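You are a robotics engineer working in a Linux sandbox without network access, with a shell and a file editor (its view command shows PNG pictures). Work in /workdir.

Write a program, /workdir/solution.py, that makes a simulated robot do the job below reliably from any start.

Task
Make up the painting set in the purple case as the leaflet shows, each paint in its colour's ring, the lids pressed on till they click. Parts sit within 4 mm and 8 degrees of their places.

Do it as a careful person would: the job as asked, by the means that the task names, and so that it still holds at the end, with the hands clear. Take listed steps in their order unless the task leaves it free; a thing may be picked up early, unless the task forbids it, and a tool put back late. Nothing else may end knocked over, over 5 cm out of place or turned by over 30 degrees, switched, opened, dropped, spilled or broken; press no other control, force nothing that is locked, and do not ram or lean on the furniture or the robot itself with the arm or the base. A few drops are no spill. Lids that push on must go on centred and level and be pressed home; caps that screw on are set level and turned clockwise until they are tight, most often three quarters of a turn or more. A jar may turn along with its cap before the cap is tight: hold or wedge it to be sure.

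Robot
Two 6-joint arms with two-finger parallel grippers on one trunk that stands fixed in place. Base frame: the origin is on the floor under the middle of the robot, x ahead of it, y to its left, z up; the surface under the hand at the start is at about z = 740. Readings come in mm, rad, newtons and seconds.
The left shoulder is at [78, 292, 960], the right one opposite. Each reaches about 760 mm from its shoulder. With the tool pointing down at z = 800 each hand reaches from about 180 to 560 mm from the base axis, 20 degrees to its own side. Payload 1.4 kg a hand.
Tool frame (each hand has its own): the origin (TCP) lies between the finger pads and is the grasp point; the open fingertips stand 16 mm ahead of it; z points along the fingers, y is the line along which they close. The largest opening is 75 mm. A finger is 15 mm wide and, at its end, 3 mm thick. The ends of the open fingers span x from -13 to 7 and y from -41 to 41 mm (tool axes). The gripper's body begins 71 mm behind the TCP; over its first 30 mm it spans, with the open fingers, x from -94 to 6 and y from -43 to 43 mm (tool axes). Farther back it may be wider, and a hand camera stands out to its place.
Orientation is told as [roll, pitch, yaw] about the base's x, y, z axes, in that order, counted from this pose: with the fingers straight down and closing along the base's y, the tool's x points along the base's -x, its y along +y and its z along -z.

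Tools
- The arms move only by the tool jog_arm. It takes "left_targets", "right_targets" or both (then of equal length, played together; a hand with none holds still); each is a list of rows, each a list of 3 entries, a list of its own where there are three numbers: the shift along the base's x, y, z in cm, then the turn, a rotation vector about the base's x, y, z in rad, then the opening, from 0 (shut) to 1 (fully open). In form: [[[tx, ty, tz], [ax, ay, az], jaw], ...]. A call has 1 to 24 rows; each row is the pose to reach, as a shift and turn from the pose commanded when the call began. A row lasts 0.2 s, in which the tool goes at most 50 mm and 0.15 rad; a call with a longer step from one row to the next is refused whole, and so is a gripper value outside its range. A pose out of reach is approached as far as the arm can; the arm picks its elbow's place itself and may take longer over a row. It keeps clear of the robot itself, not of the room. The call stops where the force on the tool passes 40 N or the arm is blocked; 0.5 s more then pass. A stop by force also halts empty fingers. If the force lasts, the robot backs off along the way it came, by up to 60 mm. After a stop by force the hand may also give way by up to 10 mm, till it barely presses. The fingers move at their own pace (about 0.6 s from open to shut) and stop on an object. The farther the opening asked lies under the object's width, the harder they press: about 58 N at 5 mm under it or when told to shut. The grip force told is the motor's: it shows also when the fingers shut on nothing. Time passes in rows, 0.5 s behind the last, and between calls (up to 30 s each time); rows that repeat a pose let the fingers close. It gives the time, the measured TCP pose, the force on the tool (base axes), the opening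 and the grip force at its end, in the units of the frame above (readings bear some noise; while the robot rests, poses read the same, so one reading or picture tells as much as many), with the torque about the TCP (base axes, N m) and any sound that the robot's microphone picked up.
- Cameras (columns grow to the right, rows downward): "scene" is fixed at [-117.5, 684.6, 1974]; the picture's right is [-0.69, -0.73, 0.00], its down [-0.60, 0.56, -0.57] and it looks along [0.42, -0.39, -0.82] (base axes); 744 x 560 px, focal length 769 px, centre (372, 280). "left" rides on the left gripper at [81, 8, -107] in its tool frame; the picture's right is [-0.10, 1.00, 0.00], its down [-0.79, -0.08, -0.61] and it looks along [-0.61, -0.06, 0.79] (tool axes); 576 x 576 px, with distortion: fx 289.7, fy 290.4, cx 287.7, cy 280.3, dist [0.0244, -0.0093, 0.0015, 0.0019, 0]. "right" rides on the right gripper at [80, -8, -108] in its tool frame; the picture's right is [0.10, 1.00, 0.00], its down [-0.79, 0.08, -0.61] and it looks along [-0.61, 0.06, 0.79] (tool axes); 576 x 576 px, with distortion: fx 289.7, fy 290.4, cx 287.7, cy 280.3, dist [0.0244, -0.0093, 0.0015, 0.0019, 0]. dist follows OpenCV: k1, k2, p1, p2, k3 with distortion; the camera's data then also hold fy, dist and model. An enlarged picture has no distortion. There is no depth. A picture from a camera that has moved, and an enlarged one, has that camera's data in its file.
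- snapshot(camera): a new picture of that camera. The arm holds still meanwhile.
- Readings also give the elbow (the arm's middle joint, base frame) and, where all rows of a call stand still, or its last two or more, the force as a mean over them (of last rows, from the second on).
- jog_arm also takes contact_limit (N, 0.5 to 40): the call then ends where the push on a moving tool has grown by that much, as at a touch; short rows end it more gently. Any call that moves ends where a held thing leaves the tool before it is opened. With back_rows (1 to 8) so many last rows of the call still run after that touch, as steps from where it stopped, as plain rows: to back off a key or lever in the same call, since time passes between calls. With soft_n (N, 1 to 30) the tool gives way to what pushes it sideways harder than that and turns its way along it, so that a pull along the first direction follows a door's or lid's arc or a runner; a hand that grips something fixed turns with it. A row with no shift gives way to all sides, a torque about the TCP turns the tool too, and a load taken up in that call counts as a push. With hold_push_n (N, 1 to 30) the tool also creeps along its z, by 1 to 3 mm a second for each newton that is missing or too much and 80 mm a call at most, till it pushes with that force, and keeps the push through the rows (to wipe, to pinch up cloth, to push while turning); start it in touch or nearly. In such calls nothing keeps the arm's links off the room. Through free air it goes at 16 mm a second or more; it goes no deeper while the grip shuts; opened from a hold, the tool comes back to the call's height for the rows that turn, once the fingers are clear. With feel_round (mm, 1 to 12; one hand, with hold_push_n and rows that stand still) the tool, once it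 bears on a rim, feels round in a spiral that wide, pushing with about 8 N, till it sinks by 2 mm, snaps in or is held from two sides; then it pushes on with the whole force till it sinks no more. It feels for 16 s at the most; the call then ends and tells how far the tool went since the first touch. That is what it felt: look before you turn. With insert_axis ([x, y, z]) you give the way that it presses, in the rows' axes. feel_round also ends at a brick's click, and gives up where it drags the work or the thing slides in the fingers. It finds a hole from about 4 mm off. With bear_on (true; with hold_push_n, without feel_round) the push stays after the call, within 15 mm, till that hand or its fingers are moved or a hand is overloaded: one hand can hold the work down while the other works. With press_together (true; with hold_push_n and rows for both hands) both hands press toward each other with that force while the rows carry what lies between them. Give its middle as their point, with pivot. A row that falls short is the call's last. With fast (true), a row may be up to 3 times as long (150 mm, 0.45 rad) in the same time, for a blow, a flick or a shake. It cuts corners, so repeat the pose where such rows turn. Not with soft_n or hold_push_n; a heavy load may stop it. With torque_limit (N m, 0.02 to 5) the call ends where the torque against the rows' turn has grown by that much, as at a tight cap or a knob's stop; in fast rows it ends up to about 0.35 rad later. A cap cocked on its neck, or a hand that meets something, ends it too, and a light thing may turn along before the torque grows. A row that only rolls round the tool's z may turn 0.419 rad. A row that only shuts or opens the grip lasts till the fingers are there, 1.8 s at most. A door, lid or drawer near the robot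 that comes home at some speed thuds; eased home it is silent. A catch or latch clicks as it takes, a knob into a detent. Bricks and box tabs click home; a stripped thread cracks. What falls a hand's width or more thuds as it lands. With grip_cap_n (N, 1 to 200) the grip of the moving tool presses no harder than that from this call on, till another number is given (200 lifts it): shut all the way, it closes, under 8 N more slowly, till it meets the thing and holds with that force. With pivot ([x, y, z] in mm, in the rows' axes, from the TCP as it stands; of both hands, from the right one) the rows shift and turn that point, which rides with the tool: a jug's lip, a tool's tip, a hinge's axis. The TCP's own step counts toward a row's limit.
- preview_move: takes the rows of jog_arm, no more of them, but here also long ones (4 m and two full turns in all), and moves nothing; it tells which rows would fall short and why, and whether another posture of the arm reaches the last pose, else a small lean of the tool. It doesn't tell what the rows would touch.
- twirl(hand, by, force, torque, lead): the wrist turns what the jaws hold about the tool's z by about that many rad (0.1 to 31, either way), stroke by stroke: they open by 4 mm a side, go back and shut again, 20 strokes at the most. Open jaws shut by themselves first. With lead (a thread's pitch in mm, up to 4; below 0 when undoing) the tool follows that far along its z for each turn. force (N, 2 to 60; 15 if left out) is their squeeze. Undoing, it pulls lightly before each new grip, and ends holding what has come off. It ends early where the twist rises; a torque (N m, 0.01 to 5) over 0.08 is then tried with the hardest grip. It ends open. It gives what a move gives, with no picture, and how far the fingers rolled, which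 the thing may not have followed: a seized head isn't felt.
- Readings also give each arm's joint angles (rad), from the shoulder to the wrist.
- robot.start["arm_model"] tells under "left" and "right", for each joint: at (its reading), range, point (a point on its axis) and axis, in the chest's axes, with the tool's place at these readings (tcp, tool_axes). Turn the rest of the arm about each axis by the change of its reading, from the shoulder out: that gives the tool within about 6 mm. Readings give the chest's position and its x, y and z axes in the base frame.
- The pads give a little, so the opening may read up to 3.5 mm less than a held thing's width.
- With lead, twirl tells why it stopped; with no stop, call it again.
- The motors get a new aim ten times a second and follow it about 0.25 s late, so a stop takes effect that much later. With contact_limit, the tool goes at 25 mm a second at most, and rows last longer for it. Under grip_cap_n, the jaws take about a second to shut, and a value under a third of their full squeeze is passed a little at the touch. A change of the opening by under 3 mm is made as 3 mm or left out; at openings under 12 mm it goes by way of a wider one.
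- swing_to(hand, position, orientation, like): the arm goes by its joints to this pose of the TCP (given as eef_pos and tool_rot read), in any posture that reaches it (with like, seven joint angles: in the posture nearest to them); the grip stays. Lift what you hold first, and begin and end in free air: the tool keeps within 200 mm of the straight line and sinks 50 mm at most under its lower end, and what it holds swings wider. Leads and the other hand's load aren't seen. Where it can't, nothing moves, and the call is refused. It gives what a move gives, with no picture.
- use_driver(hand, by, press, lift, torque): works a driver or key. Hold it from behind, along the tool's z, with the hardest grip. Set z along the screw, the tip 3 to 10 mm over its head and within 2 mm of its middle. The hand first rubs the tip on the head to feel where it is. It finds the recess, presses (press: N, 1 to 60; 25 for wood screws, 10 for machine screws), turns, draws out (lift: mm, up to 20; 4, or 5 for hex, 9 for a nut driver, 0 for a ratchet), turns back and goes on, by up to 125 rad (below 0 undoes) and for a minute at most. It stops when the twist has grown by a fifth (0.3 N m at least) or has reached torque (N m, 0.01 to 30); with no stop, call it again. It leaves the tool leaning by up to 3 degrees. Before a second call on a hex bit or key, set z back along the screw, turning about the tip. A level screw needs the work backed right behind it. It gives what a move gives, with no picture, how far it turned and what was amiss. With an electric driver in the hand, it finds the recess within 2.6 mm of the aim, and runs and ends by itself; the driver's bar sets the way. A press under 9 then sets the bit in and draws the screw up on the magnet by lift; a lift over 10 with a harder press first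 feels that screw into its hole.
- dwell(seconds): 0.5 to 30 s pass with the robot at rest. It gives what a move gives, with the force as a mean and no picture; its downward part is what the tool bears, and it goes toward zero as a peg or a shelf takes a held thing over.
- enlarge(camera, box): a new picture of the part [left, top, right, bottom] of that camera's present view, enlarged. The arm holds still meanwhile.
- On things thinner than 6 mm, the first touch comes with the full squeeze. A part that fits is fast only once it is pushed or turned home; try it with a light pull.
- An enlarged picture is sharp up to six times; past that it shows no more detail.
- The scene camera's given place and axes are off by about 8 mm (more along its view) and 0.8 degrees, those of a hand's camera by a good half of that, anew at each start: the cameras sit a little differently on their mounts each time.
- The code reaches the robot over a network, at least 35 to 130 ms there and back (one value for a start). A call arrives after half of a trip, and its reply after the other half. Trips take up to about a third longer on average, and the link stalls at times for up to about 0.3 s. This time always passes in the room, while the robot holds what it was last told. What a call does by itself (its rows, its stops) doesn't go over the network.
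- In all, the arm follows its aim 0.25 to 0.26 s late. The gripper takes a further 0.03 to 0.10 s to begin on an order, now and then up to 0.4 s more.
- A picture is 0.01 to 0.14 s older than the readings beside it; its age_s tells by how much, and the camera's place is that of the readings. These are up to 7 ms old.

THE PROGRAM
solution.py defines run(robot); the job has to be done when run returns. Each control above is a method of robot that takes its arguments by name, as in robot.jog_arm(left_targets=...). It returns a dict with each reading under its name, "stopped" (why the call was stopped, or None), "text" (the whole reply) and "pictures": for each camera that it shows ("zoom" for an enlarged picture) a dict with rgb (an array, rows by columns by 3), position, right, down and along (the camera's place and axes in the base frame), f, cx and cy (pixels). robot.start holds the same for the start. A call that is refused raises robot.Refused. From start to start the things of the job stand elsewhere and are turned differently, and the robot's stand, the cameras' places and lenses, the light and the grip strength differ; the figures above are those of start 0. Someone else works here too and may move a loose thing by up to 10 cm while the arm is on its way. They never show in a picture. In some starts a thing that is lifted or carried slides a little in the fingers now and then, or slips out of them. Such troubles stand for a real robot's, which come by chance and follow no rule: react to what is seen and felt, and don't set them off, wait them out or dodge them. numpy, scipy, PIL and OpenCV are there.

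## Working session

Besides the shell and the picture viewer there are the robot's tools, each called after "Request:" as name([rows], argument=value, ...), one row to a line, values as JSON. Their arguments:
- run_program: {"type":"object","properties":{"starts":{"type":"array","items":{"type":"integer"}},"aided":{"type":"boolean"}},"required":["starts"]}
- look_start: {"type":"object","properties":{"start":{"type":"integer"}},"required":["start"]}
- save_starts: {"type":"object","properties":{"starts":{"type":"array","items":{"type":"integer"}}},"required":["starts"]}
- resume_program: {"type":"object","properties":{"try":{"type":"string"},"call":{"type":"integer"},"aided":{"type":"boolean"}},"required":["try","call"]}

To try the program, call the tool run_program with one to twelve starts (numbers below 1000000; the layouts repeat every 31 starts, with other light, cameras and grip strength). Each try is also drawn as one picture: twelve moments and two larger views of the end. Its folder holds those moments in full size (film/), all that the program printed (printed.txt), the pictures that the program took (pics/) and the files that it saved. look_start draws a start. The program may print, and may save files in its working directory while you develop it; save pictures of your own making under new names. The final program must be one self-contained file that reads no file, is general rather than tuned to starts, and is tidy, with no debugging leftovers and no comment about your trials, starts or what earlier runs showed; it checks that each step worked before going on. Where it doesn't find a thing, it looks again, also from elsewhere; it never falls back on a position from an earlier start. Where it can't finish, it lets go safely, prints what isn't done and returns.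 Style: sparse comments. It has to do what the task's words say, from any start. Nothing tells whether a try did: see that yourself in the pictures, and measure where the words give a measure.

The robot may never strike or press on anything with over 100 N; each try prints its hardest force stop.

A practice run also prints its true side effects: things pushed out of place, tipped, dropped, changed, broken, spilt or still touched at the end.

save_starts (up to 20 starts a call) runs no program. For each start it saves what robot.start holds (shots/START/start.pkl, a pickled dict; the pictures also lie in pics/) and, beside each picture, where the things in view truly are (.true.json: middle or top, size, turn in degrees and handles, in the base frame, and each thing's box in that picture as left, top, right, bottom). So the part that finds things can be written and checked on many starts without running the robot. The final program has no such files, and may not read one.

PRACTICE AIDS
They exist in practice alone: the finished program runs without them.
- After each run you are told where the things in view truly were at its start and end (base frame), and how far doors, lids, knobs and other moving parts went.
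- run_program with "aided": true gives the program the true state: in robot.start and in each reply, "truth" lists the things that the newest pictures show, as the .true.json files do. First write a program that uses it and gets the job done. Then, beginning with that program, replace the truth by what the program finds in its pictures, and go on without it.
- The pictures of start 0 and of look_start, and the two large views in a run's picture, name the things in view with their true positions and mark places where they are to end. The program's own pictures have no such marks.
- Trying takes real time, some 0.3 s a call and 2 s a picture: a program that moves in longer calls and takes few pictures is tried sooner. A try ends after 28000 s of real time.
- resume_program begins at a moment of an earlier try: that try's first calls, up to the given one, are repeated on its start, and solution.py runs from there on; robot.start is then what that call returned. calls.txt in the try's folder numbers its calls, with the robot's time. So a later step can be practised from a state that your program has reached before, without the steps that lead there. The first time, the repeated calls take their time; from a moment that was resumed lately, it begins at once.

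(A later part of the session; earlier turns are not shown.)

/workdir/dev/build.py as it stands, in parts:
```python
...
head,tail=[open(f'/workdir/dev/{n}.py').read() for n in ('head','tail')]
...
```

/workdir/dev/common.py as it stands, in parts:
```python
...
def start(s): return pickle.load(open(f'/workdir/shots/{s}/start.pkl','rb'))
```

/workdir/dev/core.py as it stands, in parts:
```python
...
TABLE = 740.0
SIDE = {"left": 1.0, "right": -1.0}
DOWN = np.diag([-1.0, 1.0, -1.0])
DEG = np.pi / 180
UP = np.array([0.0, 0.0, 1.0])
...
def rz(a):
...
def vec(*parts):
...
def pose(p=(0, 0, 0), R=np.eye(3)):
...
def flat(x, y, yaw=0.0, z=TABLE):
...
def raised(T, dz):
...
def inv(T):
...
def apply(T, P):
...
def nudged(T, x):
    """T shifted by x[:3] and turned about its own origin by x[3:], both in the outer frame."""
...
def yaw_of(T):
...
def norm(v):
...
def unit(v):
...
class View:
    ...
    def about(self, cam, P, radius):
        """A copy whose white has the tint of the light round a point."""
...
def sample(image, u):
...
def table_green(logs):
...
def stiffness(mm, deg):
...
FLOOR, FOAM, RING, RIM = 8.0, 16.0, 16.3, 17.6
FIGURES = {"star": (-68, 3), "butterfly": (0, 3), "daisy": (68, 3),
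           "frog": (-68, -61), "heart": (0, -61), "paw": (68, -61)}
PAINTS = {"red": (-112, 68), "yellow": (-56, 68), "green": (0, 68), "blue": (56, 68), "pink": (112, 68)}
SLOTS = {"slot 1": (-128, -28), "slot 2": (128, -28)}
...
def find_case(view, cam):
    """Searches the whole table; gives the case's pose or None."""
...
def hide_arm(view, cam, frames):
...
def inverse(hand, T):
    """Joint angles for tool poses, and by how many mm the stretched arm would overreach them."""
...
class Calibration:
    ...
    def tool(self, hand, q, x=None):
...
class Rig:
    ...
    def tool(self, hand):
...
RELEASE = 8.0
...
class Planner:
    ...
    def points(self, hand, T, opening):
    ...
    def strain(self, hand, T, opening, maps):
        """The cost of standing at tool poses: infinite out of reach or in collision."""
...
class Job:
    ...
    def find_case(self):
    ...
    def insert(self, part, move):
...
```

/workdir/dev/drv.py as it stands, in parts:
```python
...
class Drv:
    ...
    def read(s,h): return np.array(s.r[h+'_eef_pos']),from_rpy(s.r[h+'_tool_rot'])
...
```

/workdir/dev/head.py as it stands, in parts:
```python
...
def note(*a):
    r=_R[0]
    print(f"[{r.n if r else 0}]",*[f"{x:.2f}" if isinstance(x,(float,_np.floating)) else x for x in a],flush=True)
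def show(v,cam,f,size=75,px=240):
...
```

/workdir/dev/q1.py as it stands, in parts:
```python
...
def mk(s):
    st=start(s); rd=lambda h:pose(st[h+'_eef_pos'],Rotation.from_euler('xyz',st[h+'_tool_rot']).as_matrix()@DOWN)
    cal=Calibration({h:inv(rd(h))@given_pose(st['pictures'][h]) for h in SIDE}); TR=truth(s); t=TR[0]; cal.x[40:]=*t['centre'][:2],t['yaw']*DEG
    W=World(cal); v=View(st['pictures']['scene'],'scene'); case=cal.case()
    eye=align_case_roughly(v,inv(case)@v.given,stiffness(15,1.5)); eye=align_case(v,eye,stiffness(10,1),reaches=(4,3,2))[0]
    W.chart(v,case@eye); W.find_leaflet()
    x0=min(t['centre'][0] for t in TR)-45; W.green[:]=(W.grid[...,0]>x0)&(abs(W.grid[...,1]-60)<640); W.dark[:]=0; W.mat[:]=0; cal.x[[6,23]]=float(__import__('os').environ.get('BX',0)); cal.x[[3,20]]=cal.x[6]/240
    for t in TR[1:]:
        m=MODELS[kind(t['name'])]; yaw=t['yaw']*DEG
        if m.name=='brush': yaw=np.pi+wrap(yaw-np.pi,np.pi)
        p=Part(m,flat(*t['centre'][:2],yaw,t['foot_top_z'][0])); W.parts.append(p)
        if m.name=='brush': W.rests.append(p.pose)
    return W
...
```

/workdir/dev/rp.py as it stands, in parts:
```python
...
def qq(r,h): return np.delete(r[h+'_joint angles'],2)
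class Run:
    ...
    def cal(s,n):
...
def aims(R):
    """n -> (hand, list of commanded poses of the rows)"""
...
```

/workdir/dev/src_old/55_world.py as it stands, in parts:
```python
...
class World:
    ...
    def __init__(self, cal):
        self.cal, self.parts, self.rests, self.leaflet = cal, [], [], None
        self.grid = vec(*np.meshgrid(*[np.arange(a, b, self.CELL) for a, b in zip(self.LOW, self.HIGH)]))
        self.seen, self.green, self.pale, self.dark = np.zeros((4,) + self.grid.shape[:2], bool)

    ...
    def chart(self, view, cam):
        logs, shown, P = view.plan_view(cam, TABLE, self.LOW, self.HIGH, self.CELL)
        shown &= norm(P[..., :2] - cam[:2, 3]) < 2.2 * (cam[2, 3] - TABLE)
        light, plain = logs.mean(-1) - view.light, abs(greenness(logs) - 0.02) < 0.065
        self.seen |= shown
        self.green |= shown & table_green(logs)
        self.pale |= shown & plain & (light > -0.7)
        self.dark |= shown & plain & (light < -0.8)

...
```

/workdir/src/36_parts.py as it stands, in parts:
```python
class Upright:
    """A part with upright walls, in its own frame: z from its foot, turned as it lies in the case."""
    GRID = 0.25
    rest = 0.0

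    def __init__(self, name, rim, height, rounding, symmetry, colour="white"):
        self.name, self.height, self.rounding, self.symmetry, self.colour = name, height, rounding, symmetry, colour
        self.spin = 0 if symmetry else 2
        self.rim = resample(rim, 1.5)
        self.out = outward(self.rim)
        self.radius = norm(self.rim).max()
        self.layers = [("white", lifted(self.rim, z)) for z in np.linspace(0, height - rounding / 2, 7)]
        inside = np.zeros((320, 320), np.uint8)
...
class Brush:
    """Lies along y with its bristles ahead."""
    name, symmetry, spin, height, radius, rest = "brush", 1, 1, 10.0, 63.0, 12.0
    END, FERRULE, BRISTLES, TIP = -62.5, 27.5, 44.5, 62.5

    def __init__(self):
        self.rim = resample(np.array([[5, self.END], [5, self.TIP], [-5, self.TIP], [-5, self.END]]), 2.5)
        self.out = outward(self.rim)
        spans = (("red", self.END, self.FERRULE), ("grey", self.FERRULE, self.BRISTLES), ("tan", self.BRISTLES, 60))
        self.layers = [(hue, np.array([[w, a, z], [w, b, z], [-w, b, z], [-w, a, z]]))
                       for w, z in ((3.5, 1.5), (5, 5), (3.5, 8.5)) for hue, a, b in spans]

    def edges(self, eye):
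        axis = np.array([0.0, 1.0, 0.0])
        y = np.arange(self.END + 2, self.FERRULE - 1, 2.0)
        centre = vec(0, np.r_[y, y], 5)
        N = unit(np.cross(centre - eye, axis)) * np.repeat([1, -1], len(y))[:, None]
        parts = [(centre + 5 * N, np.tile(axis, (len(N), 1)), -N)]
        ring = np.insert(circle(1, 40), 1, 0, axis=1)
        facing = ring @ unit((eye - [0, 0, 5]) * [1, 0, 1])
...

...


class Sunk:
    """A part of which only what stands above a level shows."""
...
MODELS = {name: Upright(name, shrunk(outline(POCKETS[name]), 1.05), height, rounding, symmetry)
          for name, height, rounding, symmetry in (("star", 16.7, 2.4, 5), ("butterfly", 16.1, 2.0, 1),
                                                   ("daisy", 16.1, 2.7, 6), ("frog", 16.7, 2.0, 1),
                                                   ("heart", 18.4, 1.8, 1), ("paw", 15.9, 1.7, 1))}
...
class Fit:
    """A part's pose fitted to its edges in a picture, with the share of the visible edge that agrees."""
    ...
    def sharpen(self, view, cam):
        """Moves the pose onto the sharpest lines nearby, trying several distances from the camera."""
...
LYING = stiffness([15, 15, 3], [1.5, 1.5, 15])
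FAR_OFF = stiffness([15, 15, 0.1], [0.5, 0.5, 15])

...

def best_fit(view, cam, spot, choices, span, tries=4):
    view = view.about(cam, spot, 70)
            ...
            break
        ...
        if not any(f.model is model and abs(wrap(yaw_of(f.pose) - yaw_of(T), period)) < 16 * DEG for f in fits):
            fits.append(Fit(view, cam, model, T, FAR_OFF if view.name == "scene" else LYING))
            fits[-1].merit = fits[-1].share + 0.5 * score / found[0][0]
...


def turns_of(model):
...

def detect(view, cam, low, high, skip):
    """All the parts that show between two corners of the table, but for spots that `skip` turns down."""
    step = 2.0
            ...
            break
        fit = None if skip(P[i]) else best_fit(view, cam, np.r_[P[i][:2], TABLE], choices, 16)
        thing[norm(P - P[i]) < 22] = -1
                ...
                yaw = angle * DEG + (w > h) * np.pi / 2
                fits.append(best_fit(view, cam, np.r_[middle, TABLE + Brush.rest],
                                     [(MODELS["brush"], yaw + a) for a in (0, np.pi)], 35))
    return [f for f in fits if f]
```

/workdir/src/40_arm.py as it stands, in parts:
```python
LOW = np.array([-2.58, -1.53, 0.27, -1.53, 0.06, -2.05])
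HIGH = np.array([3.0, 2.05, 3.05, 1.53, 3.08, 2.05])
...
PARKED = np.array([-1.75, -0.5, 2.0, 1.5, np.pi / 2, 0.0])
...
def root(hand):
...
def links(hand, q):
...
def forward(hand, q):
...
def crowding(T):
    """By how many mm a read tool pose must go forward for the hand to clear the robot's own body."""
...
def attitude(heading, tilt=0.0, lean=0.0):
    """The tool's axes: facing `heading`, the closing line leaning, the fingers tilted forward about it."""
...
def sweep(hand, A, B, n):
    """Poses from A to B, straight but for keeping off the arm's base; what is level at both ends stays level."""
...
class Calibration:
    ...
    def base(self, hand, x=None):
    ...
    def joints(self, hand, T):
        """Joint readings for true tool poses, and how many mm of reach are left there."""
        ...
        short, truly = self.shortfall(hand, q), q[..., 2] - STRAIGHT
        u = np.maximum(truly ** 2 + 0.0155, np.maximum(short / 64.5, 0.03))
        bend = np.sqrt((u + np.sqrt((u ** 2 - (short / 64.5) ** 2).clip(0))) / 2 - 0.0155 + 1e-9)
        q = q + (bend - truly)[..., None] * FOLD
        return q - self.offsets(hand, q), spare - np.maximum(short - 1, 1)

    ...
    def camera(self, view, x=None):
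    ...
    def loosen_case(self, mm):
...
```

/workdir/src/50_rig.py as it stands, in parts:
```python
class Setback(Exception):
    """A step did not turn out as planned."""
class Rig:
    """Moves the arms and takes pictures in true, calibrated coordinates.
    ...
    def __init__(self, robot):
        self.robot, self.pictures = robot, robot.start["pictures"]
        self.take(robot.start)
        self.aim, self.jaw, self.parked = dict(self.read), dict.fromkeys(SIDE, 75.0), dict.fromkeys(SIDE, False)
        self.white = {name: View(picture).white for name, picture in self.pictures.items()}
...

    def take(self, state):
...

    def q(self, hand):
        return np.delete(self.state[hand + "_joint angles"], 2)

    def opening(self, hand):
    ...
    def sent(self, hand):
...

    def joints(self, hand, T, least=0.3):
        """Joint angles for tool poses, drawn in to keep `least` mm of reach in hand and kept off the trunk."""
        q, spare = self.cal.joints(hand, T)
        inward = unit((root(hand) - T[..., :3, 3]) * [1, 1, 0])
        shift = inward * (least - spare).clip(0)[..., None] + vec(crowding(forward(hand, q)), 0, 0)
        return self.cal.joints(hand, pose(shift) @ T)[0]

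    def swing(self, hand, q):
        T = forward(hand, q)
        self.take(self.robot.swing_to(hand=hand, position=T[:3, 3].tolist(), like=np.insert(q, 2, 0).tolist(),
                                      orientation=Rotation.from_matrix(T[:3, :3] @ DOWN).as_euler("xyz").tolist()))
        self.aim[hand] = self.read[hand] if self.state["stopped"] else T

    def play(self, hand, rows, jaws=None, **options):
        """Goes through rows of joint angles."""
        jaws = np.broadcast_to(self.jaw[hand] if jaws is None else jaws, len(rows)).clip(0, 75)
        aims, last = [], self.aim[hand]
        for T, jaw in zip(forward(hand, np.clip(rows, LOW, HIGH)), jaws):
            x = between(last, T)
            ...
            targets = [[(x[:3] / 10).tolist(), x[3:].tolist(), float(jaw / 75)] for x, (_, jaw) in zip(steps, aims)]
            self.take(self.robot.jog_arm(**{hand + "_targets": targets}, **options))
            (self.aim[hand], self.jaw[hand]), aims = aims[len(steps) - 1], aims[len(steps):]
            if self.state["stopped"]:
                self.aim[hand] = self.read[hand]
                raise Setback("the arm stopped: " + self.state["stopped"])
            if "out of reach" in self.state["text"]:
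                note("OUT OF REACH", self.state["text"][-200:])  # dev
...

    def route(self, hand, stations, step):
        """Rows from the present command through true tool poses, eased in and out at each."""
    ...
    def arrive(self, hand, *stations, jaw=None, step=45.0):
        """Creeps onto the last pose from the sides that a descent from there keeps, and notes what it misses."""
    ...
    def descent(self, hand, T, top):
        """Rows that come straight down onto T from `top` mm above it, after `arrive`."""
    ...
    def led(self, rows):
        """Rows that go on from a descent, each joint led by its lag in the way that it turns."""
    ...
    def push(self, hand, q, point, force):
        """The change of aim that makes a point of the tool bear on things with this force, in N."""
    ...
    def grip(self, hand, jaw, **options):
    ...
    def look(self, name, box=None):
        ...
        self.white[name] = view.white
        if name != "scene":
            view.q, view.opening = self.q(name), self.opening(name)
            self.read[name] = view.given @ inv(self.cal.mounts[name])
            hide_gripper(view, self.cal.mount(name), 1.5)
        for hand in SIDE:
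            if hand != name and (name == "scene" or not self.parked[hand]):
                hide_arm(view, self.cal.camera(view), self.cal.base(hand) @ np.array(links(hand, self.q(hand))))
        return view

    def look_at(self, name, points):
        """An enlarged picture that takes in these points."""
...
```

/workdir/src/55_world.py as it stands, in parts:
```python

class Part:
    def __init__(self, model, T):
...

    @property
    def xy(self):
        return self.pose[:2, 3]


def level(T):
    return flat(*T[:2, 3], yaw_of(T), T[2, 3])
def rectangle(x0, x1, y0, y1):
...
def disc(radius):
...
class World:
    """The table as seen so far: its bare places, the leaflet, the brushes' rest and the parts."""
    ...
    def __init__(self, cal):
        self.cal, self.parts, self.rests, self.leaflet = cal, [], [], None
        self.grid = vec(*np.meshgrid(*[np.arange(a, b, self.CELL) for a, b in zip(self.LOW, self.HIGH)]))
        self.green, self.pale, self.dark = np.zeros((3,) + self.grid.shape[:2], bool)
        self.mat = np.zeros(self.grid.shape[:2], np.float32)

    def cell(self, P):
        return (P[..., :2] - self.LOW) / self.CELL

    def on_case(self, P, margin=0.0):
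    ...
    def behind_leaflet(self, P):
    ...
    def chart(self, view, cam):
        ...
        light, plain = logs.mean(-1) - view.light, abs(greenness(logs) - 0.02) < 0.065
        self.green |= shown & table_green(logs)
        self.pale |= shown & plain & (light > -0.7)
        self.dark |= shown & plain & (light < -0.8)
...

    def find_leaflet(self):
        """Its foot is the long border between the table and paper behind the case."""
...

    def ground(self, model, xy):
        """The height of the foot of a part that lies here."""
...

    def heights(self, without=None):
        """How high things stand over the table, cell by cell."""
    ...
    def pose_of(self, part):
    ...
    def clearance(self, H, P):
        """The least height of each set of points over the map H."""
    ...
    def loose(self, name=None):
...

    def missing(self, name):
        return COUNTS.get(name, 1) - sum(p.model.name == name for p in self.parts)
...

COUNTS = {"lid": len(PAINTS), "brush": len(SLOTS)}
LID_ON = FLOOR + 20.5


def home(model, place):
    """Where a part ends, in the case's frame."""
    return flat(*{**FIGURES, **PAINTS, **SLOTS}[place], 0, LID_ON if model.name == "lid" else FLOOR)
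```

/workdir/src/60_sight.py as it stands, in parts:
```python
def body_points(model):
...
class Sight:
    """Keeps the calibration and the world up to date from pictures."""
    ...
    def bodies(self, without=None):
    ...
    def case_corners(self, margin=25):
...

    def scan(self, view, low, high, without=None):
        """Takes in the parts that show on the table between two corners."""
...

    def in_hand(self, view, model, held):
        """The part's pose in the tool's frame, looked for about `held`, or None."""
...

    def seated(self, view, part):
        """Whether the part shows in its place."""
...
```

```bash
cd /workdir; grep scan runs/018_start22/printed.txt | cut -c1-250; python3 - <<'E'
import sys; sys.path.insert(0,'/workdir/dev')
from rp import *
R=Run('018_start22'); A=aims(R); cal=R.cal(50)
for n in (48,50,51):
    h,Ts=A[n]; print(n,'read',R.L[n]['r'][h+'_eef_pos'],cal.tool(h,qq(R.L[n]['r'],h))[:3,3],R.L[n]['r']['clock'])
    for T in Ts: q=inverse(h,T)[0]; print('  ',cal.tool(h,q)[:3,3],np.round(q,2).tolist())
E
```

```text
[40] scan scene [('lid', [267.0, -214.0]), ('lid', [391.0, -366.0]), ('lid', [274.0, -416.0]), ('lid', [359.0, -452.0]), ('blue', [244.0, -353.0]), ('pink', [351.0, -304.0])]
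[40] scan scene [('star', [429.0, 166.0]), ('butterfly', [278.0, 83.0]), ('lid', [267.0, -214.0]), ('brush', [275.0, 194.0]), ('brush', [319.0, 192.0])]
[40] scan scene [('paw', [364.0, 438.0]), ('brush', [275.0, 194.0]), ('brush', [319.0, 192.0])]
[40] scan scene [('lid', [391.0, -366.0]), ('lid', [492.0, -452.0]), ('lid', [359.0, -452.0]), ('red', [554.0, -361.0]), ('pink', [351.0, -304.0]), ('green', [478.0, -554.0]), ('yellow', [581.0, -426.0])]
[40] scan scene [('daisy', [639.0, 239.0]), ('frog', [640.0, 115.0]), ('star', [429.0, 166.0]), ('brush', [319.0, 192.0])]
[40] scan scene [('heart', [658.0, 360.0]), ('paw', [364.0, 438.0]), ('daisy', [639.0, 239.0]), ('brush', [319.0, 192.0])]
[40] scan scene [('red', [554.0, -361.0]), ('yellow', [581.0, -426.0])]
[40] scan scene [('frog', [640.0, 115.0]), ('daisy', [639.0, 239.0]), ('heart', [658.0, 360.0])]
[40] scan scene [('heart', [658.0, 360.0]), ('daisy', [639.0, 239.0])]
48 read [365.8, 433.7, 768.4] [365.2 438.4 759.3] 103.6
   [365.2 437.9 758.2] [-0.7, 0.92, 1.59, 1.0, 1.18, 0.9]
50 read [444.4, 201.2, 784.5] [448.7 193.5 778.7] 108.5
   [366.3 438.7 770.7] [-0.7, 0.88, 1.59, 1.02, 1.18, 0.9]
   [366.2 438.3 794.1] [-0.69, 0.83, 1.58, 1.09, 1.19, 0.9]
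   [366.2 438.3 801.9] [-0.69, 0.82, 1.58, 1.11, 1.19, 0.9]
   [367.6 435.2 801.9] [-0.68, 0.82, 1.56, 1.12, 1.19, 0.88]
   [371.5 425.8 801.9] [-0.64, 0.85, 1.51, 1.17, 1.2, 0.82]
   [376.8 411.9 801.9] [-0.58, 0.89, 1.44, 1.23, 1.23, 0.74]
   [381.3 397.7 801.9] [-0.52, 0.93, 1.37, 1.29, 1.25, 0.66]
   [385.3 383.3 801.9] [-0.46, 0.97, 1.31, 1.34, 1.28, 0.58]
   [389.5 369.1 801.9] [-0.39, 1.01, 1.24, 1.4, 1.31, 0.51]
   [394.2 355.  801.8] [-0.33, 1.05, 1.16, 1.45, 1.34, 0.43]
   [398.9 340.8 801.8] [-0.26, 1.09, 1.08, 1.51, 1.37, 0.36]
   [409.9 328.3 797. ] [-0.2, 1.14, 0.99, 1.53, 1.4, 0.3]
   [424.7 315.9 789.6] [-0.14, 1.18, 0.9, 1.53, 1.43, 0.23]
   [440.3 302.5 782.2] [-0.08, 1.23, 0.81, 1.53, 1.46, 0.17]
   [452.  287.3 776.4] [-0.02, 1.27, 0.73, 1.53, 1.49, 0.1]
   [453.  270.9 774.7] [0.05, 1.28, 0.71, 1.53, 1.53, 0.04]
   [451.6 254.8 774.3] [0.11, 1.28, 0.71, 1.53, 1.57, -0.03]
   [450.3 239.1 774.4] [0.17, 1.29, 0.71, 1.53, 1.61, -0.1]
   [449.1 223.7 775. ] [0.23, 1.29, 0.71, 1.53, 1.64, -0.17]
   [448.1 208.6 776. ] [0.29, 1.29, 0.71, 1.53, 1.68, -0.24]
   [447.5 194.  777.5] [0.35, 1.29, 0.71, 1.53, 1.72, -0.32]
51 read [520.1, 3.7, 784.8] [517.8 -11.1 791.8] 113.5
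   [447.3 179.7 779.5] [0.41, 1.29, 0.71, 1.53, 1.77, -0.39]
   [447.5 165.8 782. ] [0.46, 1.29, 0.7, 1.53, 1.81, -0.47]
   [448.1 152.3 785. ] [0.51, 1.29, 0.7, 1.53, 1.85, -0.55]
   [449.1 139.1 788.5] [0.56, 1.29, 0.7, 1.53, 1.89, -0.64]
   [450.7 126.6 792.3] [0.6, 1.29, 0.69, 1.53, 1.93, -0.73]
   [452.5 114.6 796.4] [0.64, 1.29, 0.69, 1.53, 1.97, -0.83]
   [455.  102.8 800.4] [0.67, 1.29, 0.69, 1.53, 2.0, -0.93]
   [462.2  87.5 801.9] [0.71, 1.29, 0.69, 1.49, 2.04, -1.05]
   [472.9  68.9 801.9] [0.73, 1.29, 0.69, 1.43, 2.07, -1.17]
   [484.4  49.5 801.9] [0.76, 1.29, 0.7, 1.36, 2.09, -1.3]
   [496.4  29.3 802. ] [0.77, 1.28, 0.7, 1.28, 2.11, -1.44]
   [508.7   8.5 801.9] [0.79, 1.28, 0.71, 1.19, 2.11, -1.59]
   [517.7  -5.2 804.9] [0.79, 1.27, 0.72, 1.13, 2.11, -1.7]
   [521.3  -9.4 808. ] [0.79, 1.26, 0.73, 1.11, 2.11, -1.74]
   [522.6  -9.1 806.2] [0.79, 1.26, 0.73, 1.1, 2.1, -1.74]
   [524.   -8.8 804.4] [0.79, 1.27, 0.73, 1.09, 2.1, -1.74]
   [524.   -8.8 804.4] [0.79, 1.27, 0.73, 1.09, 2.1, -1.74]
   [521.2  -9.3 797.8] [0.79, 1.28, 0.74, 1.09, 2.11, -1.74]
   [519.5  -9.5 793.6] [0.79, 1.29, 0.74, 1.08, 2.11, -1.73]
   [518.2  -9.7 790.7] [0.8, 1.29, 0.74, 1.08, 2.11, -1.73]
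   [517.4  -9.8 788.7] [0.8, 1.29, 0.75, 1.08, 2.11, -1.73]
   [517.   -9.8 787.9] [0.8, 1.29, 0.75, 1.08, 2.11, -1.73]
```

```bash
cd /workdir; cp -r src dev/src_018 && python3 - <<'E'
def edit(p,*pairs):
    s=open(p).read()
    for a,b in pairs:
        assert s.count(a)==1,(p,a,s.count(a))
        s=s.replace(a,b)
    open(p,'w').write(s)
def between(p,a,b):
    s=open(p).read(); i=s.index(a); return s[i:s.index(b,i)] if b else s[i:]

edit('src/40_arm.py',("""        bend = np.sqrt((u + np.sqrt((u ** 2 - (short / 64.5) ** 2).clip(0))) / 2 - 0.0155 + 1e-9)
""","""        bend = np.sqrt(np.maximum((u + np.sqrt((u ** 2 - (short / 64.5) ** 2).clip(0))) / 2 - 0.0155, 0.0144))
"""),("np.maximum(truly ** 2 + 0.0155, np.maximum(short / 64.5, 0.03))","np.maximum(truly ** 2 + 0.0155, short / 64.5)"))

p='src/50_rig.py'
edit(p,("""        self.robot, self.pictures = robot, robot.start["pictures"]
""","""        self.robot, self.pictures, self.clicks = robot, robot.start["pictures"], 0
"""),
("self.aim, self.jaw, self.parked = dict(self.read), dict.fromkeys(SIDE, 75.0), dict.fromkeys(SIDE, False)","self.aim, self.jaw = dict(self.read), dict.fromkeys(SIDE, 75.0)"),
("""    def q(self, hand):
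""","""    def order(self, hand, control, arguments):
        try:
            self.take(control(**arguments))
        except self.robot.Refused as refusal:
            raise Setback(f"a move was refused: {refusal}")
        self.clicks += "snap" in self.state["text"]
        if self.state["stopped"]:
            self.aim[hand] = self.read[hand]
            raise Setback(self.state["stopped"])

    def q(self, hand):
"""),
(between(p,"    def joints(self, hand, T, least","    def play"),'''    def joints(self, hand, T, least=0.3):
        """Joint angles for tool poses, drawn in to keep `least` mm of reach and the wrist's range, and off the trunk."""
        q, spare = self.cal.joints(hand, T)
        inward = unit((root(hand) - T[..., :3, 3]) * [1, 1, 0])
        shift = inward * (least - spare).clip(0)[..., None] + vec(crowding(forward(hand, q)), 0, 0)
        for _ in range(8):
            q = self.cal.joints(hand, pose(shift) @ T)[0]
            shift = shift + inward * 130 * (q[..., 3:4] - HIGH[3]).clip(0)
        return q.clip(LOW, HIGH)

    def swing(self, hand, q):
        T = forward(hand, q)
        self.order(hand, self.robot.swing_to, dict(
            hand=hand, position=T[:3, 3].tolist(), like=np.insert(q, 2, 0).tolist(),
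            orientation=Rotation.from_matrix(T[:3, :3] @ DOWN).as_euler("xyz").tolist()))
        self.aim[hand] = T

'''),
("""            self.take(self.robot.jog_arm(**{hand + "_targets": targets}, **options))
""","""            self.order(hand, self.robot.jog_arm, {hand + "_targets": targets, **options})
"""),
("""            if self.state["stopped"]:
                self.aim[hand] = self.read[hand]
                raise Setback("the arm stopped: " + self.state["stopped"])
""",""),
("""        if name != "scene":
            view.q""","""        if name == "scene":
            for hand in SIDE:
                hide_arm(view, self.cal.camera(view), self.cal.base(hand) @ np.array(links(hand, self.q(hand))))
        else:
            view.q"""),
(between(p,"""        for hand in SIDE:
            if hand != name and""","        return view"),""))

p='src/36_parts.py'
edit(p,("def best_fit(view, cam, spot, choices, span, tries=4):","def best_fit(view, cam, spot, choices, span, prior, tries=4):"),
("""Fit(view, cam, model, T, FAR_OFF if view.name == "scene" else LYING)""","Fit(view, cam, model, T, prior)"),
("FAR_OFF = ","ASKEW = stiffness([15, 15, 4], [9, 9, 15])\nFAR_OFF = "),
('''def detect(view, cam, low, high, skip):
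    """All the parts that show between two corners of the table, but for spots that `skip` turns down."""''',
'''def detect(view, cam, low, high, skip, fit_at):
    """All the parts that show between two corners of the table, but for spots that `skip` turns down."""'''),
("best_fit(view, cam, np.r_[P[i][:2], TABLE], choices, 16)","fit_at(view, P[i][:2], choices, 16)"),
("""                fits.append(best_fit(view, cam, np.r_[middle, TABLE + Brush.rest],
                                     [(MODELS["brush"], yaw + a) for a in (0, np.pi)], 35))
""","""                fits.append(fit_at(view, np.array(middle), [(MODELS["brush"], yaw + a) for a in (0, np.pi)], 35))
"""),("    rest = 0.0\n",""),
("""    name, symmetry, spin, height, radius, rest = "brush", 1, 1, 10.0, 63.0, 12.0""","""    name, symmetry, spin, height, radius = "brush", 1, 1, 10.0, 63.0"""))

p='src/55_world.py'
edit(p,(between(p,"class Part:","    @property"),'''COUNTS = {"lid": len(PAINTS), "brush": len(SLOTS)}
LID_ON, BRUSH_REST = FLOOR + 20.5, 12.0


def home(model, place):
    """Where a part ends, in the case's frame."""
    return flat(*{**FIGURES, **PAINTS, **SLOTS}[place], 0, LID_ON if model.name == "lid" else FLOOR)


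class Part:
    """`pose` is None while it is not known where the part lies; `near` is where it was last."""

    def __init__(self, model):
        self.model, self.pose, self.place, self.near, self.setbacks = model, None, None, None, 0

    def lose(self):
        if self.pose is not None:
            self.near, self.pose, self.place = self.xy, None, None

'''),
("""        self.cal, self.parts, self.rests, self.leaflet = cal, [], [], None
""","""        self.cal, self.rests, self.leaflet = cal, [], None
        self.kit = [Part(model) for name, model in MODELS.items() for _ in range(COUNTS.get(name, 1))]
"""),
("""    def cell(self, P):
""","""    @property
    def parts(self):
        return [p for p in self.kit if p.pose is not None]

    def cell(self, P):
"""),
(between(p,"    def ground(self","    def heights"),'''    def grounds(self, model, xy):
        """The heights at which the foot of a part may lie here, the likeliest first."""
        if self.on_case(xy):
            under = [(p.model, self.pose_of(p)) for p in self.parts if p.place]
            return [TABLE + FOAM] + [T[2, 3] + m.height for m, T in under if norm(T[:2, 3] - xy) < 22]
        z = TABLE + float(sample(self.mat, self.cell(xy)[None, None])[0, 0])
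        return [TABLE + BRUSH_REST, z] if model.name == "brush" else [z]

'''),
(between(p,"    def missing(self",None),'''    def lost(self, name=None):
        return [p for p in self.kit if p.pose is None and name in (None, p.model.name)]

    def places(self, name):
        """The places that are ready for such a part."""
        taken = [p.place for p in self.kit if p.model.name == name]
        pots = [p.place for p in self.kit if p.place and p.model.name in PAINTS]
        return [p for p in {"brush": SLOTS, "lid": pots}.get(name, [name]) if p not in taken]

    def absorb(self, fit):
        """Takes a sighting as the known part nearest to it, or as one that was missing."""
        T, name = level(fit.pose), fit.model.name
        here = [p for p in self.loose() if norm(p.xy - T[:2, 3]) < (30 if p.model is fit.model else 20)]
        same = [p for p in here if p.model is fit.model] + self.lost(name)
        if name not in COUNTS and fit.share > 0.7:
            same += self.loose(name)
        if not same:
            return None
        for part in here:
            part.lose()
        same[0].pose = T
        return same[0]
'''))

p='src/60_sight.py'
edit(p,(between(p,"    def scan(self","    def in_hand"),'''    def fit_at(self, view, xy, choices, span):
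        """The best fit round a spot, at any height that the part may lie at there, or None."""
        model, cam = choices[0][0], self.cal.camera(view)
        prior = FAR_OFF if view.name == "scene" else ASKEW if self.world.on_case(xy, 20) or model.name == "brush" else LYING
        best = None
        for z in self.world.grounds(model, xy):
            fit = best_fit(view, cam, np.r_[xy, z], choices, span, prior)
            if fit and (best is None or fit.share > best.share + 0.1):
                best = fit
        return best

    def scan(self, view, low, high):
        """Takes in the parts that show on the table between two corners."""
        world = self.world

        def skip(P):
            return world.on_case(P, 6) or world.behind_leaflet(P) > 0

        for fit in detect(view, self.cal.camera(view), low, high, skip, self.fit_at):
            if not skip(fit.pose[:3, 3]):
                world.absorb(fit)
        note("scan", view.name, "lost", [p.model.name for p in world.lost()])  # dev

    def seek(self, view, part, xy):
        """Looks for one part all round a spot, also on the case and among other things."""
        world, model = self.world, part.model
        for place in world.places(model.name) * (model.name != "lid"):
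            if self.seated(view, model, place, 0.65):
                part.pose, part.place = self.cal.case() @ home(model, place), place
                return
        known = [T[:2, 3] for m, T in self.bodies() if m is model or m.name not in PAINTS]
        spots = [xy + d for d in itertools.product(np.arange(-150, 151, 50), repeat=2)]
        fits = [self.fit_at(view, spot, turns_of(model), 30) for spot in spots if world.behind_leaflet(spot) < 0]
        fits = [f for f in fits if f and f.model is model and all(norm(f.pose[:2, 3] - k) > 12 for k in known)]
        note("seek", model.name, [(f.pose[:3, 3].round().tolist(), round(f.share, 2)) for f in fits])  # dev
        if fits:
            part.pose = level(max(fits, key=lambda f: f.share).pose)

    def lying(self, view, part, span=22):
        """The part's pose where it is thought to lie, or None."""
        model, cam = part.model, self.cal.camera(view)
        choices = [(model, yaw_of(part.pose) + a * DEG) for a in ((0, -9, 9) if model.symmetry else (0,))]
        free = self.fit_at(view, part.xy, choices, span)
        if free is None:
            return None
        z = min(self.world.grounds(model, free.pose[:2, 3]), key=lambda z: abs(z - free.pose[2, 3]))
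        T = flat(*free.pose[:2, 3], yaw_of(free.pose), z)
        fit = Fit(view.about(cam, T[:3, 3], 70), cam, model, T, stiffness([15, 15, 1.5], [0.5, 0.5, 15]), (1.5, 1, 1),
                  free.pose)
        fit = (fit if fit.share > free.share - 0.2 else free).sharpen(view, cam)
        note("lying", model.name, between(part.pose, fit.pose)[:3], fit.pose[2, 3], fit.share, free.share, fit.shown)  # dev
        show(view, cam, fit)  # dev
        return fit.pose if fit.share > 0.5 else None

'''),
(between(p,"    def seated(self",None),'''    def seated(self, view, model, place, share=0.4):
        """Whether such a part shows in this place."""
        cam, T = self.cal.camera(view), self.cal.case() @ home(model, place)
        shown = model if model.name in COUNTS else Sunk(model, FOAM - FLOOR + 1)
        fit = Fit(view, cam, shown, T, stiffness([1.5, 1.5, 0.7], 2), (2.5, 1.5, 1))
        off = between(T, fit.pose)
        note("seated", model.name, off[:3], off[3:] / DEG, fit.share, fit.shown)  # dev
        show(view, cam, fit)  # dev
        return fit.share > share and norm(off[:3]) < 3.5
'''))
E
cat > src/70_job.py <<'E'


STEPS = (list(FIGURES), ["brush"], list(PAINTS), ["lid"])
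GRIP = 25.0
HOVER, POISE = 45.0, 12.0
# How a part is edged in: tipped by so many degrees, so many mm short of the wall, then pushed to it with so many N.
EDGING = {"brush": (3.0, 2.5, 0.8), "lid": (7.0, -2.0, -0.8), "other": (8.0, 2.5, 1.0)}
# Row by row: mm below the mouth, and the shares of the tip, the shortfall and the push.
STROKE = np.array([[1.5, 1, 1, 0], [2, 1, 0.4, 0.5], [2.5, 1, 0, 1], [2.5, 1, 0, 1], [4, 0.9, 0, 1], [6, 0.7, 0, 0.9],
                   [8, 0.45, 0, 0.8], [9, 0.2, 0, 0.6], [10, 0.05, 0, 0.3], [10, 0, 0, 0]])


def ready(hand):
    return pose((320, 300 * SIDE[hand], 930), attitude(0, 10 * DEG))


def mouth(model):
    """How far above its end a part meets its place."""
    return 9.5 if model.name == "lid" else FOAM - FLOOR


def tipped(T, u, shift, degrees):
    """T shifted along the level direction u, with its edge on that side tipped down."""
    return nudged(T, np.r_[shift * u, degrees * DEG * np.cross(UP, u)])


def succeeds(label, action, *arguments):
    try:
        action(*arguments)
    except Setback as setback:
        print(f"{label}: {setback}")
        note("SETBACK")  # dev
        return False
    return True


class Job:
    """One arm works at a time; `held` is the pose in its tool frame of what it holds."""

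    def __init__(self, robot):
        self.rig = Rig(robot)
        self.cal = self.rig.cal
        self.world = World(self.cal)
        self.sight = Sight(self.rig, self.world)
        self.planner = Planner(self.world)
        self.hand, self.held, self.first_case = None, None, None

    # Getting about

    def use(self, hand):
        """Brings this arm out over the table, or none, and the other out of its way."""
        if self.hand not in (None, hand):
            self.travel(ready(self.hand))
            self.rig.swing(self.hand, PARKED)
            self.hand = None
        if hand != self.hand:
            self.hand = hand
            self.rig.swing(hand, self.cal.joints(hand, ready(hand))[0])

    def stations(self, T, part=None, jaw=0.0):
        """The way up, across and down to a tool pose, no higher than needed."""
        hand, here = self.hand, self.rig.tool(self.hand)
        P = self.planner.points(hand, np.eye(4), max(self.rig.opening(hand), jaw))
        if part:
            P = np.r_[P, apply(self.held, body_points(part.model))]
        H = cv2.dilate(self.world.heights(part), disc(6))
        for detour, z in itertools.product((False, True), np.arange(TABLE + 20, TABLE + 200, 7.0)):
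            tops = [raised(S, max(z - S[2, 3], 0)) for S in (here, T)]
            if detour:
                tops.insert(1, sweep(hand, *tops, 3)[1])
                tops[1][0, 3] = 380
            way = np.concatenate([sweep(hand, A, B, 40) for A, B in zip(tops, tops[1:])])
            if self.world.clearance(H, apply(self.cal.tool(hand, self.rig.joints(hand, way)), P)).min() > 14:
                break
        return tops[int(tops[0][2, 3] < here[2, 3] + 1):] + [T] * int(tops[-1][2, 3] > T[2, 3] + 1)

    def travel(self, T, rest=0):
        self.rig.move(self.hand, *self.stations(T, jaw=75), jaw=75, rest=rest)

    def rise(self, height, jaw=None):
        rig, hand = self.rig, self.hand
        rig.play(hand, np.r_[[rig.sent(hand)] * 2, rig.route(hand, [raised(rig.tool(hand), height)], 15)], jaw)

    # Looking

    def close_up(self, model, T, margin=1.5):
        return self.rig.look_at(self.hand, apply(T, body_points(model) * [margin, margin, 1]))

    def vantage(self, hand, xy, distance, heading, tilt):
        """A tool pose within reach from which a spot shows clear of the fingers, or None."""
        target, mount = np.r_[xy, TABLE], self.cal.mount(hand)
        d, H = target - root(hand), self.world.heights()
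        for f, lean, more in itertools.product((1, 0.7, 0.4), (0, 12, -12, 24), (0, 40)):
            R = attitude(np.arctan2(d[1], d[0]) + heading * f * DEG, (tilt + lean) * DEG)
            T = pose(target - R @ apply(mount, (distance + more) * unit(np.array([0, -0.42, 1]))), R)
            q, spare = self.cal.joints(hand, T)
            free = T[2, 3] > TABLE + 110 and self.world.clearance(H, self.planner.points(hand, T, 75.0)) > 40
            if free and spare > 12 and (abs(q - (LOW + HIGH) / 2) < (HIGH - LOW) / 2 - 0.03).all():
                return T
        return None

    def overlook(self, xy, heading=0):
        """A picture of a spot from a hand above it, or None."""
        for hand in sorted(SIDE, key=lambda h: norm(root(h)[:2] - xy) - 200 * (h == self.hand)):
            T = self.vantage(hand, xy, 300, heading, 15)
            if T is not None:
                self.use(hand)
                self.travel(T, rest=4)
                return self.rig.look(hand)
        return None

    def spot_case(self, view):
        """Looks for the case anywhere in a view."""
        T = view and find_case(view, self.cal.camera(view))
        if T is None:
            return False
        self.cal.x[40:], self.first_case = (T[0, 3], T[1, 3], yaw_of(T)), T
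        self.cal.loosen_case(40)
        closer = self.rig.look_at(view.name, self.sight.case_corners())
        return self.sight.case(closer, self.sight.bodies(), rough=True) is not None

    def locate_case(self):
        self.use(None)
        if not (self.spot_case(self.rig.look("scene")) or
                any(self.spot_case(self.overlook(np.array([420.0, y]))) for y in (0, 200, -200))):
            raise Setback("the case was not found")

    def calibrate(self, hand):
        self.use(hand)
        fingers = 0
        for heading, tilt, distance in ((0, 20, 360), (70, 10, 300), (35, 45, 330), (-35, 45, 330), (-70, 10, 300)):
            T = self.vantage(hand, self.cal.case()[:2, 3], distance, heading, tilt)
            if T is not None:
                self.rig.move(hand, T, rest=4)
                view = self.rig.look(hand)
                if self.sight.case(view, rough=True) is None:
                    self.spot_case(view)
                fingers += fingers < 2 and self.sight.fingers(view)

    def survey(self):
        """Looks over the table with the scene camera, tile by tile."""
        self.use(None)
        world, size = self.world, np.array([240.0, 440.0])
        lows = [np.array([x, y]) for x in 130 + size[0] * np.arange(3) for y in -610 + size[1] * np.arange(3)]
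        views = [self.rig.look_at("scene", rectangle(-55, size[0] + 55, -55, size[1] + 55) + [*low, TABLE]) for low in lows]
        for view in views + [self.rig.look("scene")] * (world.leaflet is None):
            world.chart(view, self.cal.camera(view))
        if world.leaflet is None:
            world.find_leaflet()
        for view, low in zip(views, lows):
            self.sight.scan(view, low - 70, low + size + 70)

    def look_for(self, part, xy, heading=0):
        view = self.overlook(xy, heading)
        if view:
            self.world.chart(view, self.cal.camera(view))
            self.sight.scan(view, xy - 230, xy + 230)
            if part.pose is None:
                self.sight.seek(view, part, xy)
        return part.pose is not None

    def search(self, part):
        """Looks where the part was last, then from afar, then on the case and all over the table."""
        if part.near is not None:
            if self.look_for(part, part.near) or self.look_for(part, part.near, 45):
                return
            self.survey()
        spots = [np.array([x, y], float) for x in (280, 470, 660) for y in (480, 200, -100, -400)]
        spots.sort(key=lambda xy: -self.world.unseen(xy) if part.near is None else norm(xy - part.near))
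        if part.pose is None and not any(self.look_for(part, xy) for xy in spots + [self.cal.case()[:2, 3]]):
            part.setbacks += 2
            raise Setback("it was not found")

    def in_place(self, parts):
        """Those of the parts that show in their places, from one side or another."""
        seen = []
        for heading in (0, 50, -50):
            view = len(seen) < len(parts) and self.overlook(self.cal.case()[:2, 3], heading)
            if view and (self.sight.case(view, self.sight.bodies()) is not None or self.spot_case(view)):
                seen += [p for p in parts if p not in seen and self.sight.seated(view, p.model, p.place)]
        return seen

    # Taking

    def plan(self, part, before=None):
        move = self.planner.plan(part, self.world.places(part.model.name), self.hand, before)
        if move is None:
            raise Setback("there is no way to take it")
        note("PLAN", part.model.name, part.xy, move.hand, np.arccos(-move.grasp[2, 2]) / DEG, move.place, move.cost)  # dev
        return move

    def approach(self, part):
        """Brings the open hand over the part and sights it there till it is seen at rest; gives the move to make."""
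        move = self.plan(part)
        for _ in range(5):
            self.use(move.hand)
            hover, jaw = raised(part.pose @ move.grasp, HOVER), max(move.opening, 50)
            self.rig.arrive(move.hand, *self.stations(hover, jaw=jaw), jaw=jaw)
            for margin in (3.0, 2.0, 2.0):
                last, T = part.pose, self.sight.lying(self.close_up(part.model, part.pose, margin), part)
                if T is None:
                    raise Setback("it is not where it was")
                part.pose = level(T)
                if margin < 3 and norm(between(last, part.pose)[:2]) < 2.5:
                    break
            else:
                continue
            move = self.plan(part, move)
            off = between(hover, raised(part.pose @ move.grasp, HOVER))
            if move.hand == self.hand and norm(off[:3]) < 12 and norm(off[3:]) < 6 * DEG:
                return move
        raise Setback("it does not lie still")

    def pick(self, part, move):
        rig, hand, top, rows = self.rig, self.hand, HOVER, np.zeros((0, 6))
        for _ in range(3):
            T = part.pose @ move.grasp
            rig.play(hand, np.r_[rows, rig.descent(hand, T, top)], move.opening)
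            seen = self.sight.lying(self.close_up(part.model, part.pose), part, 10)
            if seen is None:
                raise Setback("it is not between the fingers")
            part.pose, tool = level(seen), rig.tool(hand)
            off = between(tool, part.pose @ move.grasp)
            across = off[:3] @ tool[:3, 1]
            note("around", off[:3], across, off[3:] / DEG, "miss", between(tool, T)[:3], rig.miss[:3])  # dev
            if norm(off[:3] - across * tool[:3, 1]) < (2.5 if move.firm else 1.6) and abs(across) < 4 and norm(off[3:]) < 7 * DEG:
                break
            rig.miss[:3] += 0.8 * between(tool, T)[:3].clip(-6, 6)
            top, rows = 30, rig.route(hand, [raised(tool, 30)], 15)
        rig.grip(hand, 0, grip_cap_n=GRIP if move.firm else GRIP / 2)
        note("gripped", rig.opening(hand), move.width, rig.state[hand + "_gripper_force"])  # dev
        if not -5 < rig.opening(hand) - move.width < 4:
            raise Setback("the fingers missed it")
        held = inv(rig.tool(hand)) @ part.pose
        held[1, 3] = inv(move.grasp)[1, 3]
        self.check_hold(part, held)

    def check_hold(self, part, held):
        held = self.sight.in_hand(self.close_up(part.model, self.rig.tool(self.hand) @ held), part.model, held)
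        if held is None:
            raise Setback("it does not show in the fingers")
        self.held = held

    def drag(self, part, move):
        rig, hand = self.rig, self.hand
        T = part.pose @ move.grasp
        share = np.r_[0, 0, 0, (1 - np.cos(np.linspace(0, np.pi, int(norm(move.pull) / 9) + 2))) / 2]
        q = rig.joints(hand, pose(rig.miss[:3] + share[:, None] * move.pull) @ T)
        q = q + [rig.push(hand, row, np.zeros(3), -2.5 * UP + 1.5 * unit(move.pull) * (s > 0)) for row, s in zip(q, share)]
        rig.play(hand, rig.descent(hand, T, HOVER), 0)
        note("drag touch", between(T, rig.tool(hand))[:3])  # dev
        rig.play(hand, q)
        note("drag end", between(T, rig.tool(hand))[:3], move.pull)  # dev
        part.pose = pose((rig.tool(hand) - T)[:3, 3] * [1, 1, 0]) @ part.pose
        self.rise(40)

    # Placing

    def carry(self, part, T):
        self.rig.arrive(self.hand, *self.stations(T @ inv(self.held), part), step=35)

    def release(self):
        self.held = None
        self.rise(40, self.rig.opening(self.hand) + RELEASE)

    def set_down(self, part, goal):
        rig, hand = self.rig, self.hand
        self.carry(part, raised(goal, 20))
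        succeeds(part.model.name, self.check_hold, part, self.held)
        rig.play(hand, rig.descent(hand, raised(goal, -3) @ inv(self.held), 23))
        part.pose = flat(*(rig.tool(hand) @ self.held)[:2, 3], yaw_of(goal), goal[2, 3])
        self.release()

    def low_side(self, part, move, tip, attempt):
        """The level direction, square to the grip, in which the part's leading edge is to lie."""
        top, maps = raised(self.cal.case() @ move.goal, mouth(part.model)), self.planner.maps(part)
        ahead = unit(np.cross((top @ inv(self.held))[:3, 1], UP))
        drift = self.cal.case()[:3, 3] - self.first_case[:3, 3]
        costs = self.planner.strain(self.hand, np.array([tipped(top, ahead, 0, tip * s) for s in (1, -1, 0)]) @ inv(self.held),
                                    move.width, maps)
        note("sides", costs)  # dev
        if np.isinf(costs).all():
            raise Setback("its place is out of reach with this hold")
        bias = drift @ ahead / 10 + 2 * (part.model.name == "brush") * (ahead @ top[:3, 1])
        costs = costs[:2].clip(0, 30) + [bias, -bias]
        return ahead * (1, -1)[costs.argsort()[attempt % 2 if costs.max() < 20 else 0]]

    def edge_in(self, part, move, attempt):
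        """One try: dips the leading edge, slides it to the wall and levels the part as it sinks."""
        rig, hand, model = self.rig, self.hand, part.model
        tip, short, force = EDGING.get(model.name, EDGING["other"])
        top, u = raised(move.goal, mouth(model)), self.low_side(part, move, tip, attempt)
        for _ in range(3):
            self.carry(part, raised(tipped(self.cal.case() @ top, u, -short, tip), POISE))
            self.check_hold(part, self.held)
            now = rig.tool(hand) @ self.held
            self.cal.loosen_case(1)
            case = self.sight.case(rig.look(hand), self.sight.bodies(part) + [(model, now)])
            if case is None:
                self.rise(80)
                if not any(self.spot_case(rig.look(name)) for name in ("scene", hand)):
                    raise Setback("the case is not where it was")
                return False
            off = between(now, raised(tipped(case @ top, u, -short, tip), POISE))
            if norm(off[:3]) < 7 and norm(off[3:]) < 6 * DEG:
                break
        goal = pose(1.5 * (attempt >= 3) * rz(2.4 * attempt)[:, 0]) @ case @ top
        T = np.array([raised(tipped(goal, u, -short * s, tip * t), -depth) for depth, t, s, _ in STROKE]) @ inv(self.held)
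        q = rig.joints(hand, pose(rig.miss[:3]) @ T)
        q = q + rig.push(hand, q[0], self.held[:3, 3], force * STROKE[:, 3:] * u)
        rig.play(hand, np.r_[rig.descent(hand, T[0], POISE + STROKE[0, 0]), rig.led(q)])
        end = between(case @ top, rig.tool(hand) @ self.held)
        note("EDGE", model.name, "off", off[:3], off[3:] / DEG, "miss", rig.miss[:3], "u", u[:2], "end", end[:3], end[3:] / DEG)  # dev
        return end[2] < -3.2

    def press(self, force):
        """Bears straight down on the held lid."""
        rig, hand = self.rig, self.hand
        bear = rig.push(hand, rig.q(hand), self.held[:3, 3], -force * UP)
        rows = rig.sent(hand) + np.array([0, 0, 0.3, 0.6, 0.85, 1, 1, 1, 0.6, 0.25, 0])[:, None] * bear
        note("PRESS", force)  # dev
        rig.play(hand, rows, 0, grip_cap_n=200)

    def insert(self, part, move):
        rig, lid, clicks = self.rig, part.model.name == "lid", self.rig.clicks
        for attempt in range(7):
            sunk = self.edge_in(part, move, attempt)
            for force in (22, 28, 34) * (lid and sunk):
                if rig.clicks == clicks:
                    succeeds("lid", self.press, force)
            if rig.clicks > clicks if lid else sunk:
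                break
        else:
            raise Setback("it does not go home")
        part.pose, part.place = self.cal.case() @ move.goal, move.place
        self.release()
        view = rig.look(self.hand)
        self.cal.loosen_case(2)
        self.sight.case(view, self.sight.bodies())
        if not (self.sight.seated(view, part.model, part.place) or lid or self.in_place([part])):
            part.lose()
            raise Setback("it does not show in its place")

    # The job

    def transfer(self, part):
        """Takes the part to its place, or a stage nearer to it."""
        move = self.approach(part)
        if move.pull is not None:
            return self.drag(part, move)
        self.pick(part, move)
        if move.place:
            self.insert(part, move)
        else:
            self.set_down(part, move.goal)

    def recover(self, part=None):
        """Lifts the hand clear and puts back what it still holds; the part is then to be looked for."""
        rig, hand = self.rig, self.hand
        if hand:
            if self.held is not None and rig.opening(hand) < 5:
                part.pose, self.held = level(rig.tool(hand) @ self.held), None
            self.rise(40, rig.opening(hand) + RELEASE if self.held is None else 0)
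            rig.swing(hand, rig.sent(hand))
        if self.held is not None:
            self.set_down(part, part.pose)
            self.locate_case()
        if part and not part.place:
            part.lose()

    def urgency(self, part):
        """Missing parts come first, then far ones, while the case is low, then those beside the arm in use."""
        if part.pose is None:
            return -(part.setbacks // 3), np.inf
        far = min(norm(part.xy - root(hand)[:2]) for hand in SIDE)
        return -(part.setbacks // 3), far * 10 if far > 640 else SIDE[self.hand or "left"] * part.xy[1]

    def work(self, part):
        if not succeeds(part.model.name, self.search if part.pose is None else self.transfer, part):
            part.setbacks += 1
            any(succeeds(part.model.name, self.recover, part) for _ in range(3))
            self.held = None

    def step(self, names):
        for _ in range(60):
            todo = [p for p in self.world.kit if p.model.name in names and not p.place and p.setbacks < 6]
            todo = [p for p in todo if self.world.places(p.model.name)]
            if todo:
                self.work(max(todo, key=self.urgency))

    def prepare(self):
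        self.recover()
        for hand in SIDE:
            self.rig.swing(hand, PARKED)
        self.hand = None
        self.locate_case()
        for hand in SIDE:
            self.calibrate(hand)
        self.survey()
        for part in self.world.kit:
            if part.pose is None:
                self.work(part)
        self.world.rests = [p.pose for p in self.world.loose("brush")]

    def review(self):
        """Looks the set over; what does not show in its place is to be done again."""
        lidded = [p.place for p in self.world.parts if p.model.name == "lid"]
        parts = [p for p in self.world.parts if p.place and not (p.model.name in PAINTS and p.place in lidded)]
        amiss = set(parts) - set(self.in_place(parts))
        for part in amiss:
            if part.model.name != "lid":
                part.lose()
        if amiss:
            raise Setback("not seen in place: " + ", ".join(p.model.name for p in amiss))

    def run(self):
        if any(succeeds("start", self.prepare) for _ in range(3)):
            for _ in range(2):
                for names in STEPS:
                    self.step(names)
                if succeeds("review", self.review):
                    break
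        any(succeeds("end", self.use, None) for _ in range(3))
        undone = [p.model.name for p in self.world.kit if not p.place]
        print("Not done: " + ", ".join(undone) if undone else "The set is made up.")


def run(robot):
    Job(robot).run()
E
python3 - <<'E'
p='/workdir/src/55_world.py'; s=open(p).read()
s=s.replace('''    def find_leaflet(self):''','''    def unseen(self, xy):
        """How many cells round a spot have not shown in any picture."""
        return (~self.seen & (norm(self.grid - xy) < 150)).sum()

    def find_leaflet(self):''')
s=s.replace("self.green, self.pale, self.dark = np.zeros((3,)","self.seen, self.green, self.pale, self.dark = np.zeros((4,)")
s=s.replace("        self.green |= shown & table_green(logs)\n","        self.seen |= shown\n        self.green |= shown & table_green(logs)\n")
open(p,'w').write(s)
p='/workdir/dev/head.py'; s=open(p).read()
s=s.replace('''    print(f"[{r.n if r else 0}]",*[f"{x:.2f}" if isinstance(x,(float,_np.floating)) else x for x in a],flush=True)''','''    a=[f"[{r.n if r else 0}]"]+[f"{x:.2f}" if isinstance(x,(float,_np.floating)) else x for x in a]
    if r:
        with open('notes.txt','a') as f: print(*a,file=f)
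    if not r or a[1] in ('SETBACK','clock'): print(*a,flush=True)''')
open(p,'w').write(s)
p='/workdir/dev/q1.py'; s=open(p).read()
s=s.replace("p=Part(m,flat(*t['centre'][:2],yaw,t['foot_top_z'][0])); W.parts.append(p)","p=W.lost(m.name)[0]; p.pose=flat(*t['centre'][:2],yaw,t['foot_top_z'][0])")
open(p,'w').write(s)
E
sed -i 's/note("SETBACK")  # dev/note("SETBACK", label, str(setback)[:30])  # dev/' src/70_job.py; python3 dev/build.py; python3 dev/q1.py 3 4
```

```text
3 L 5 
4 L 1 
```

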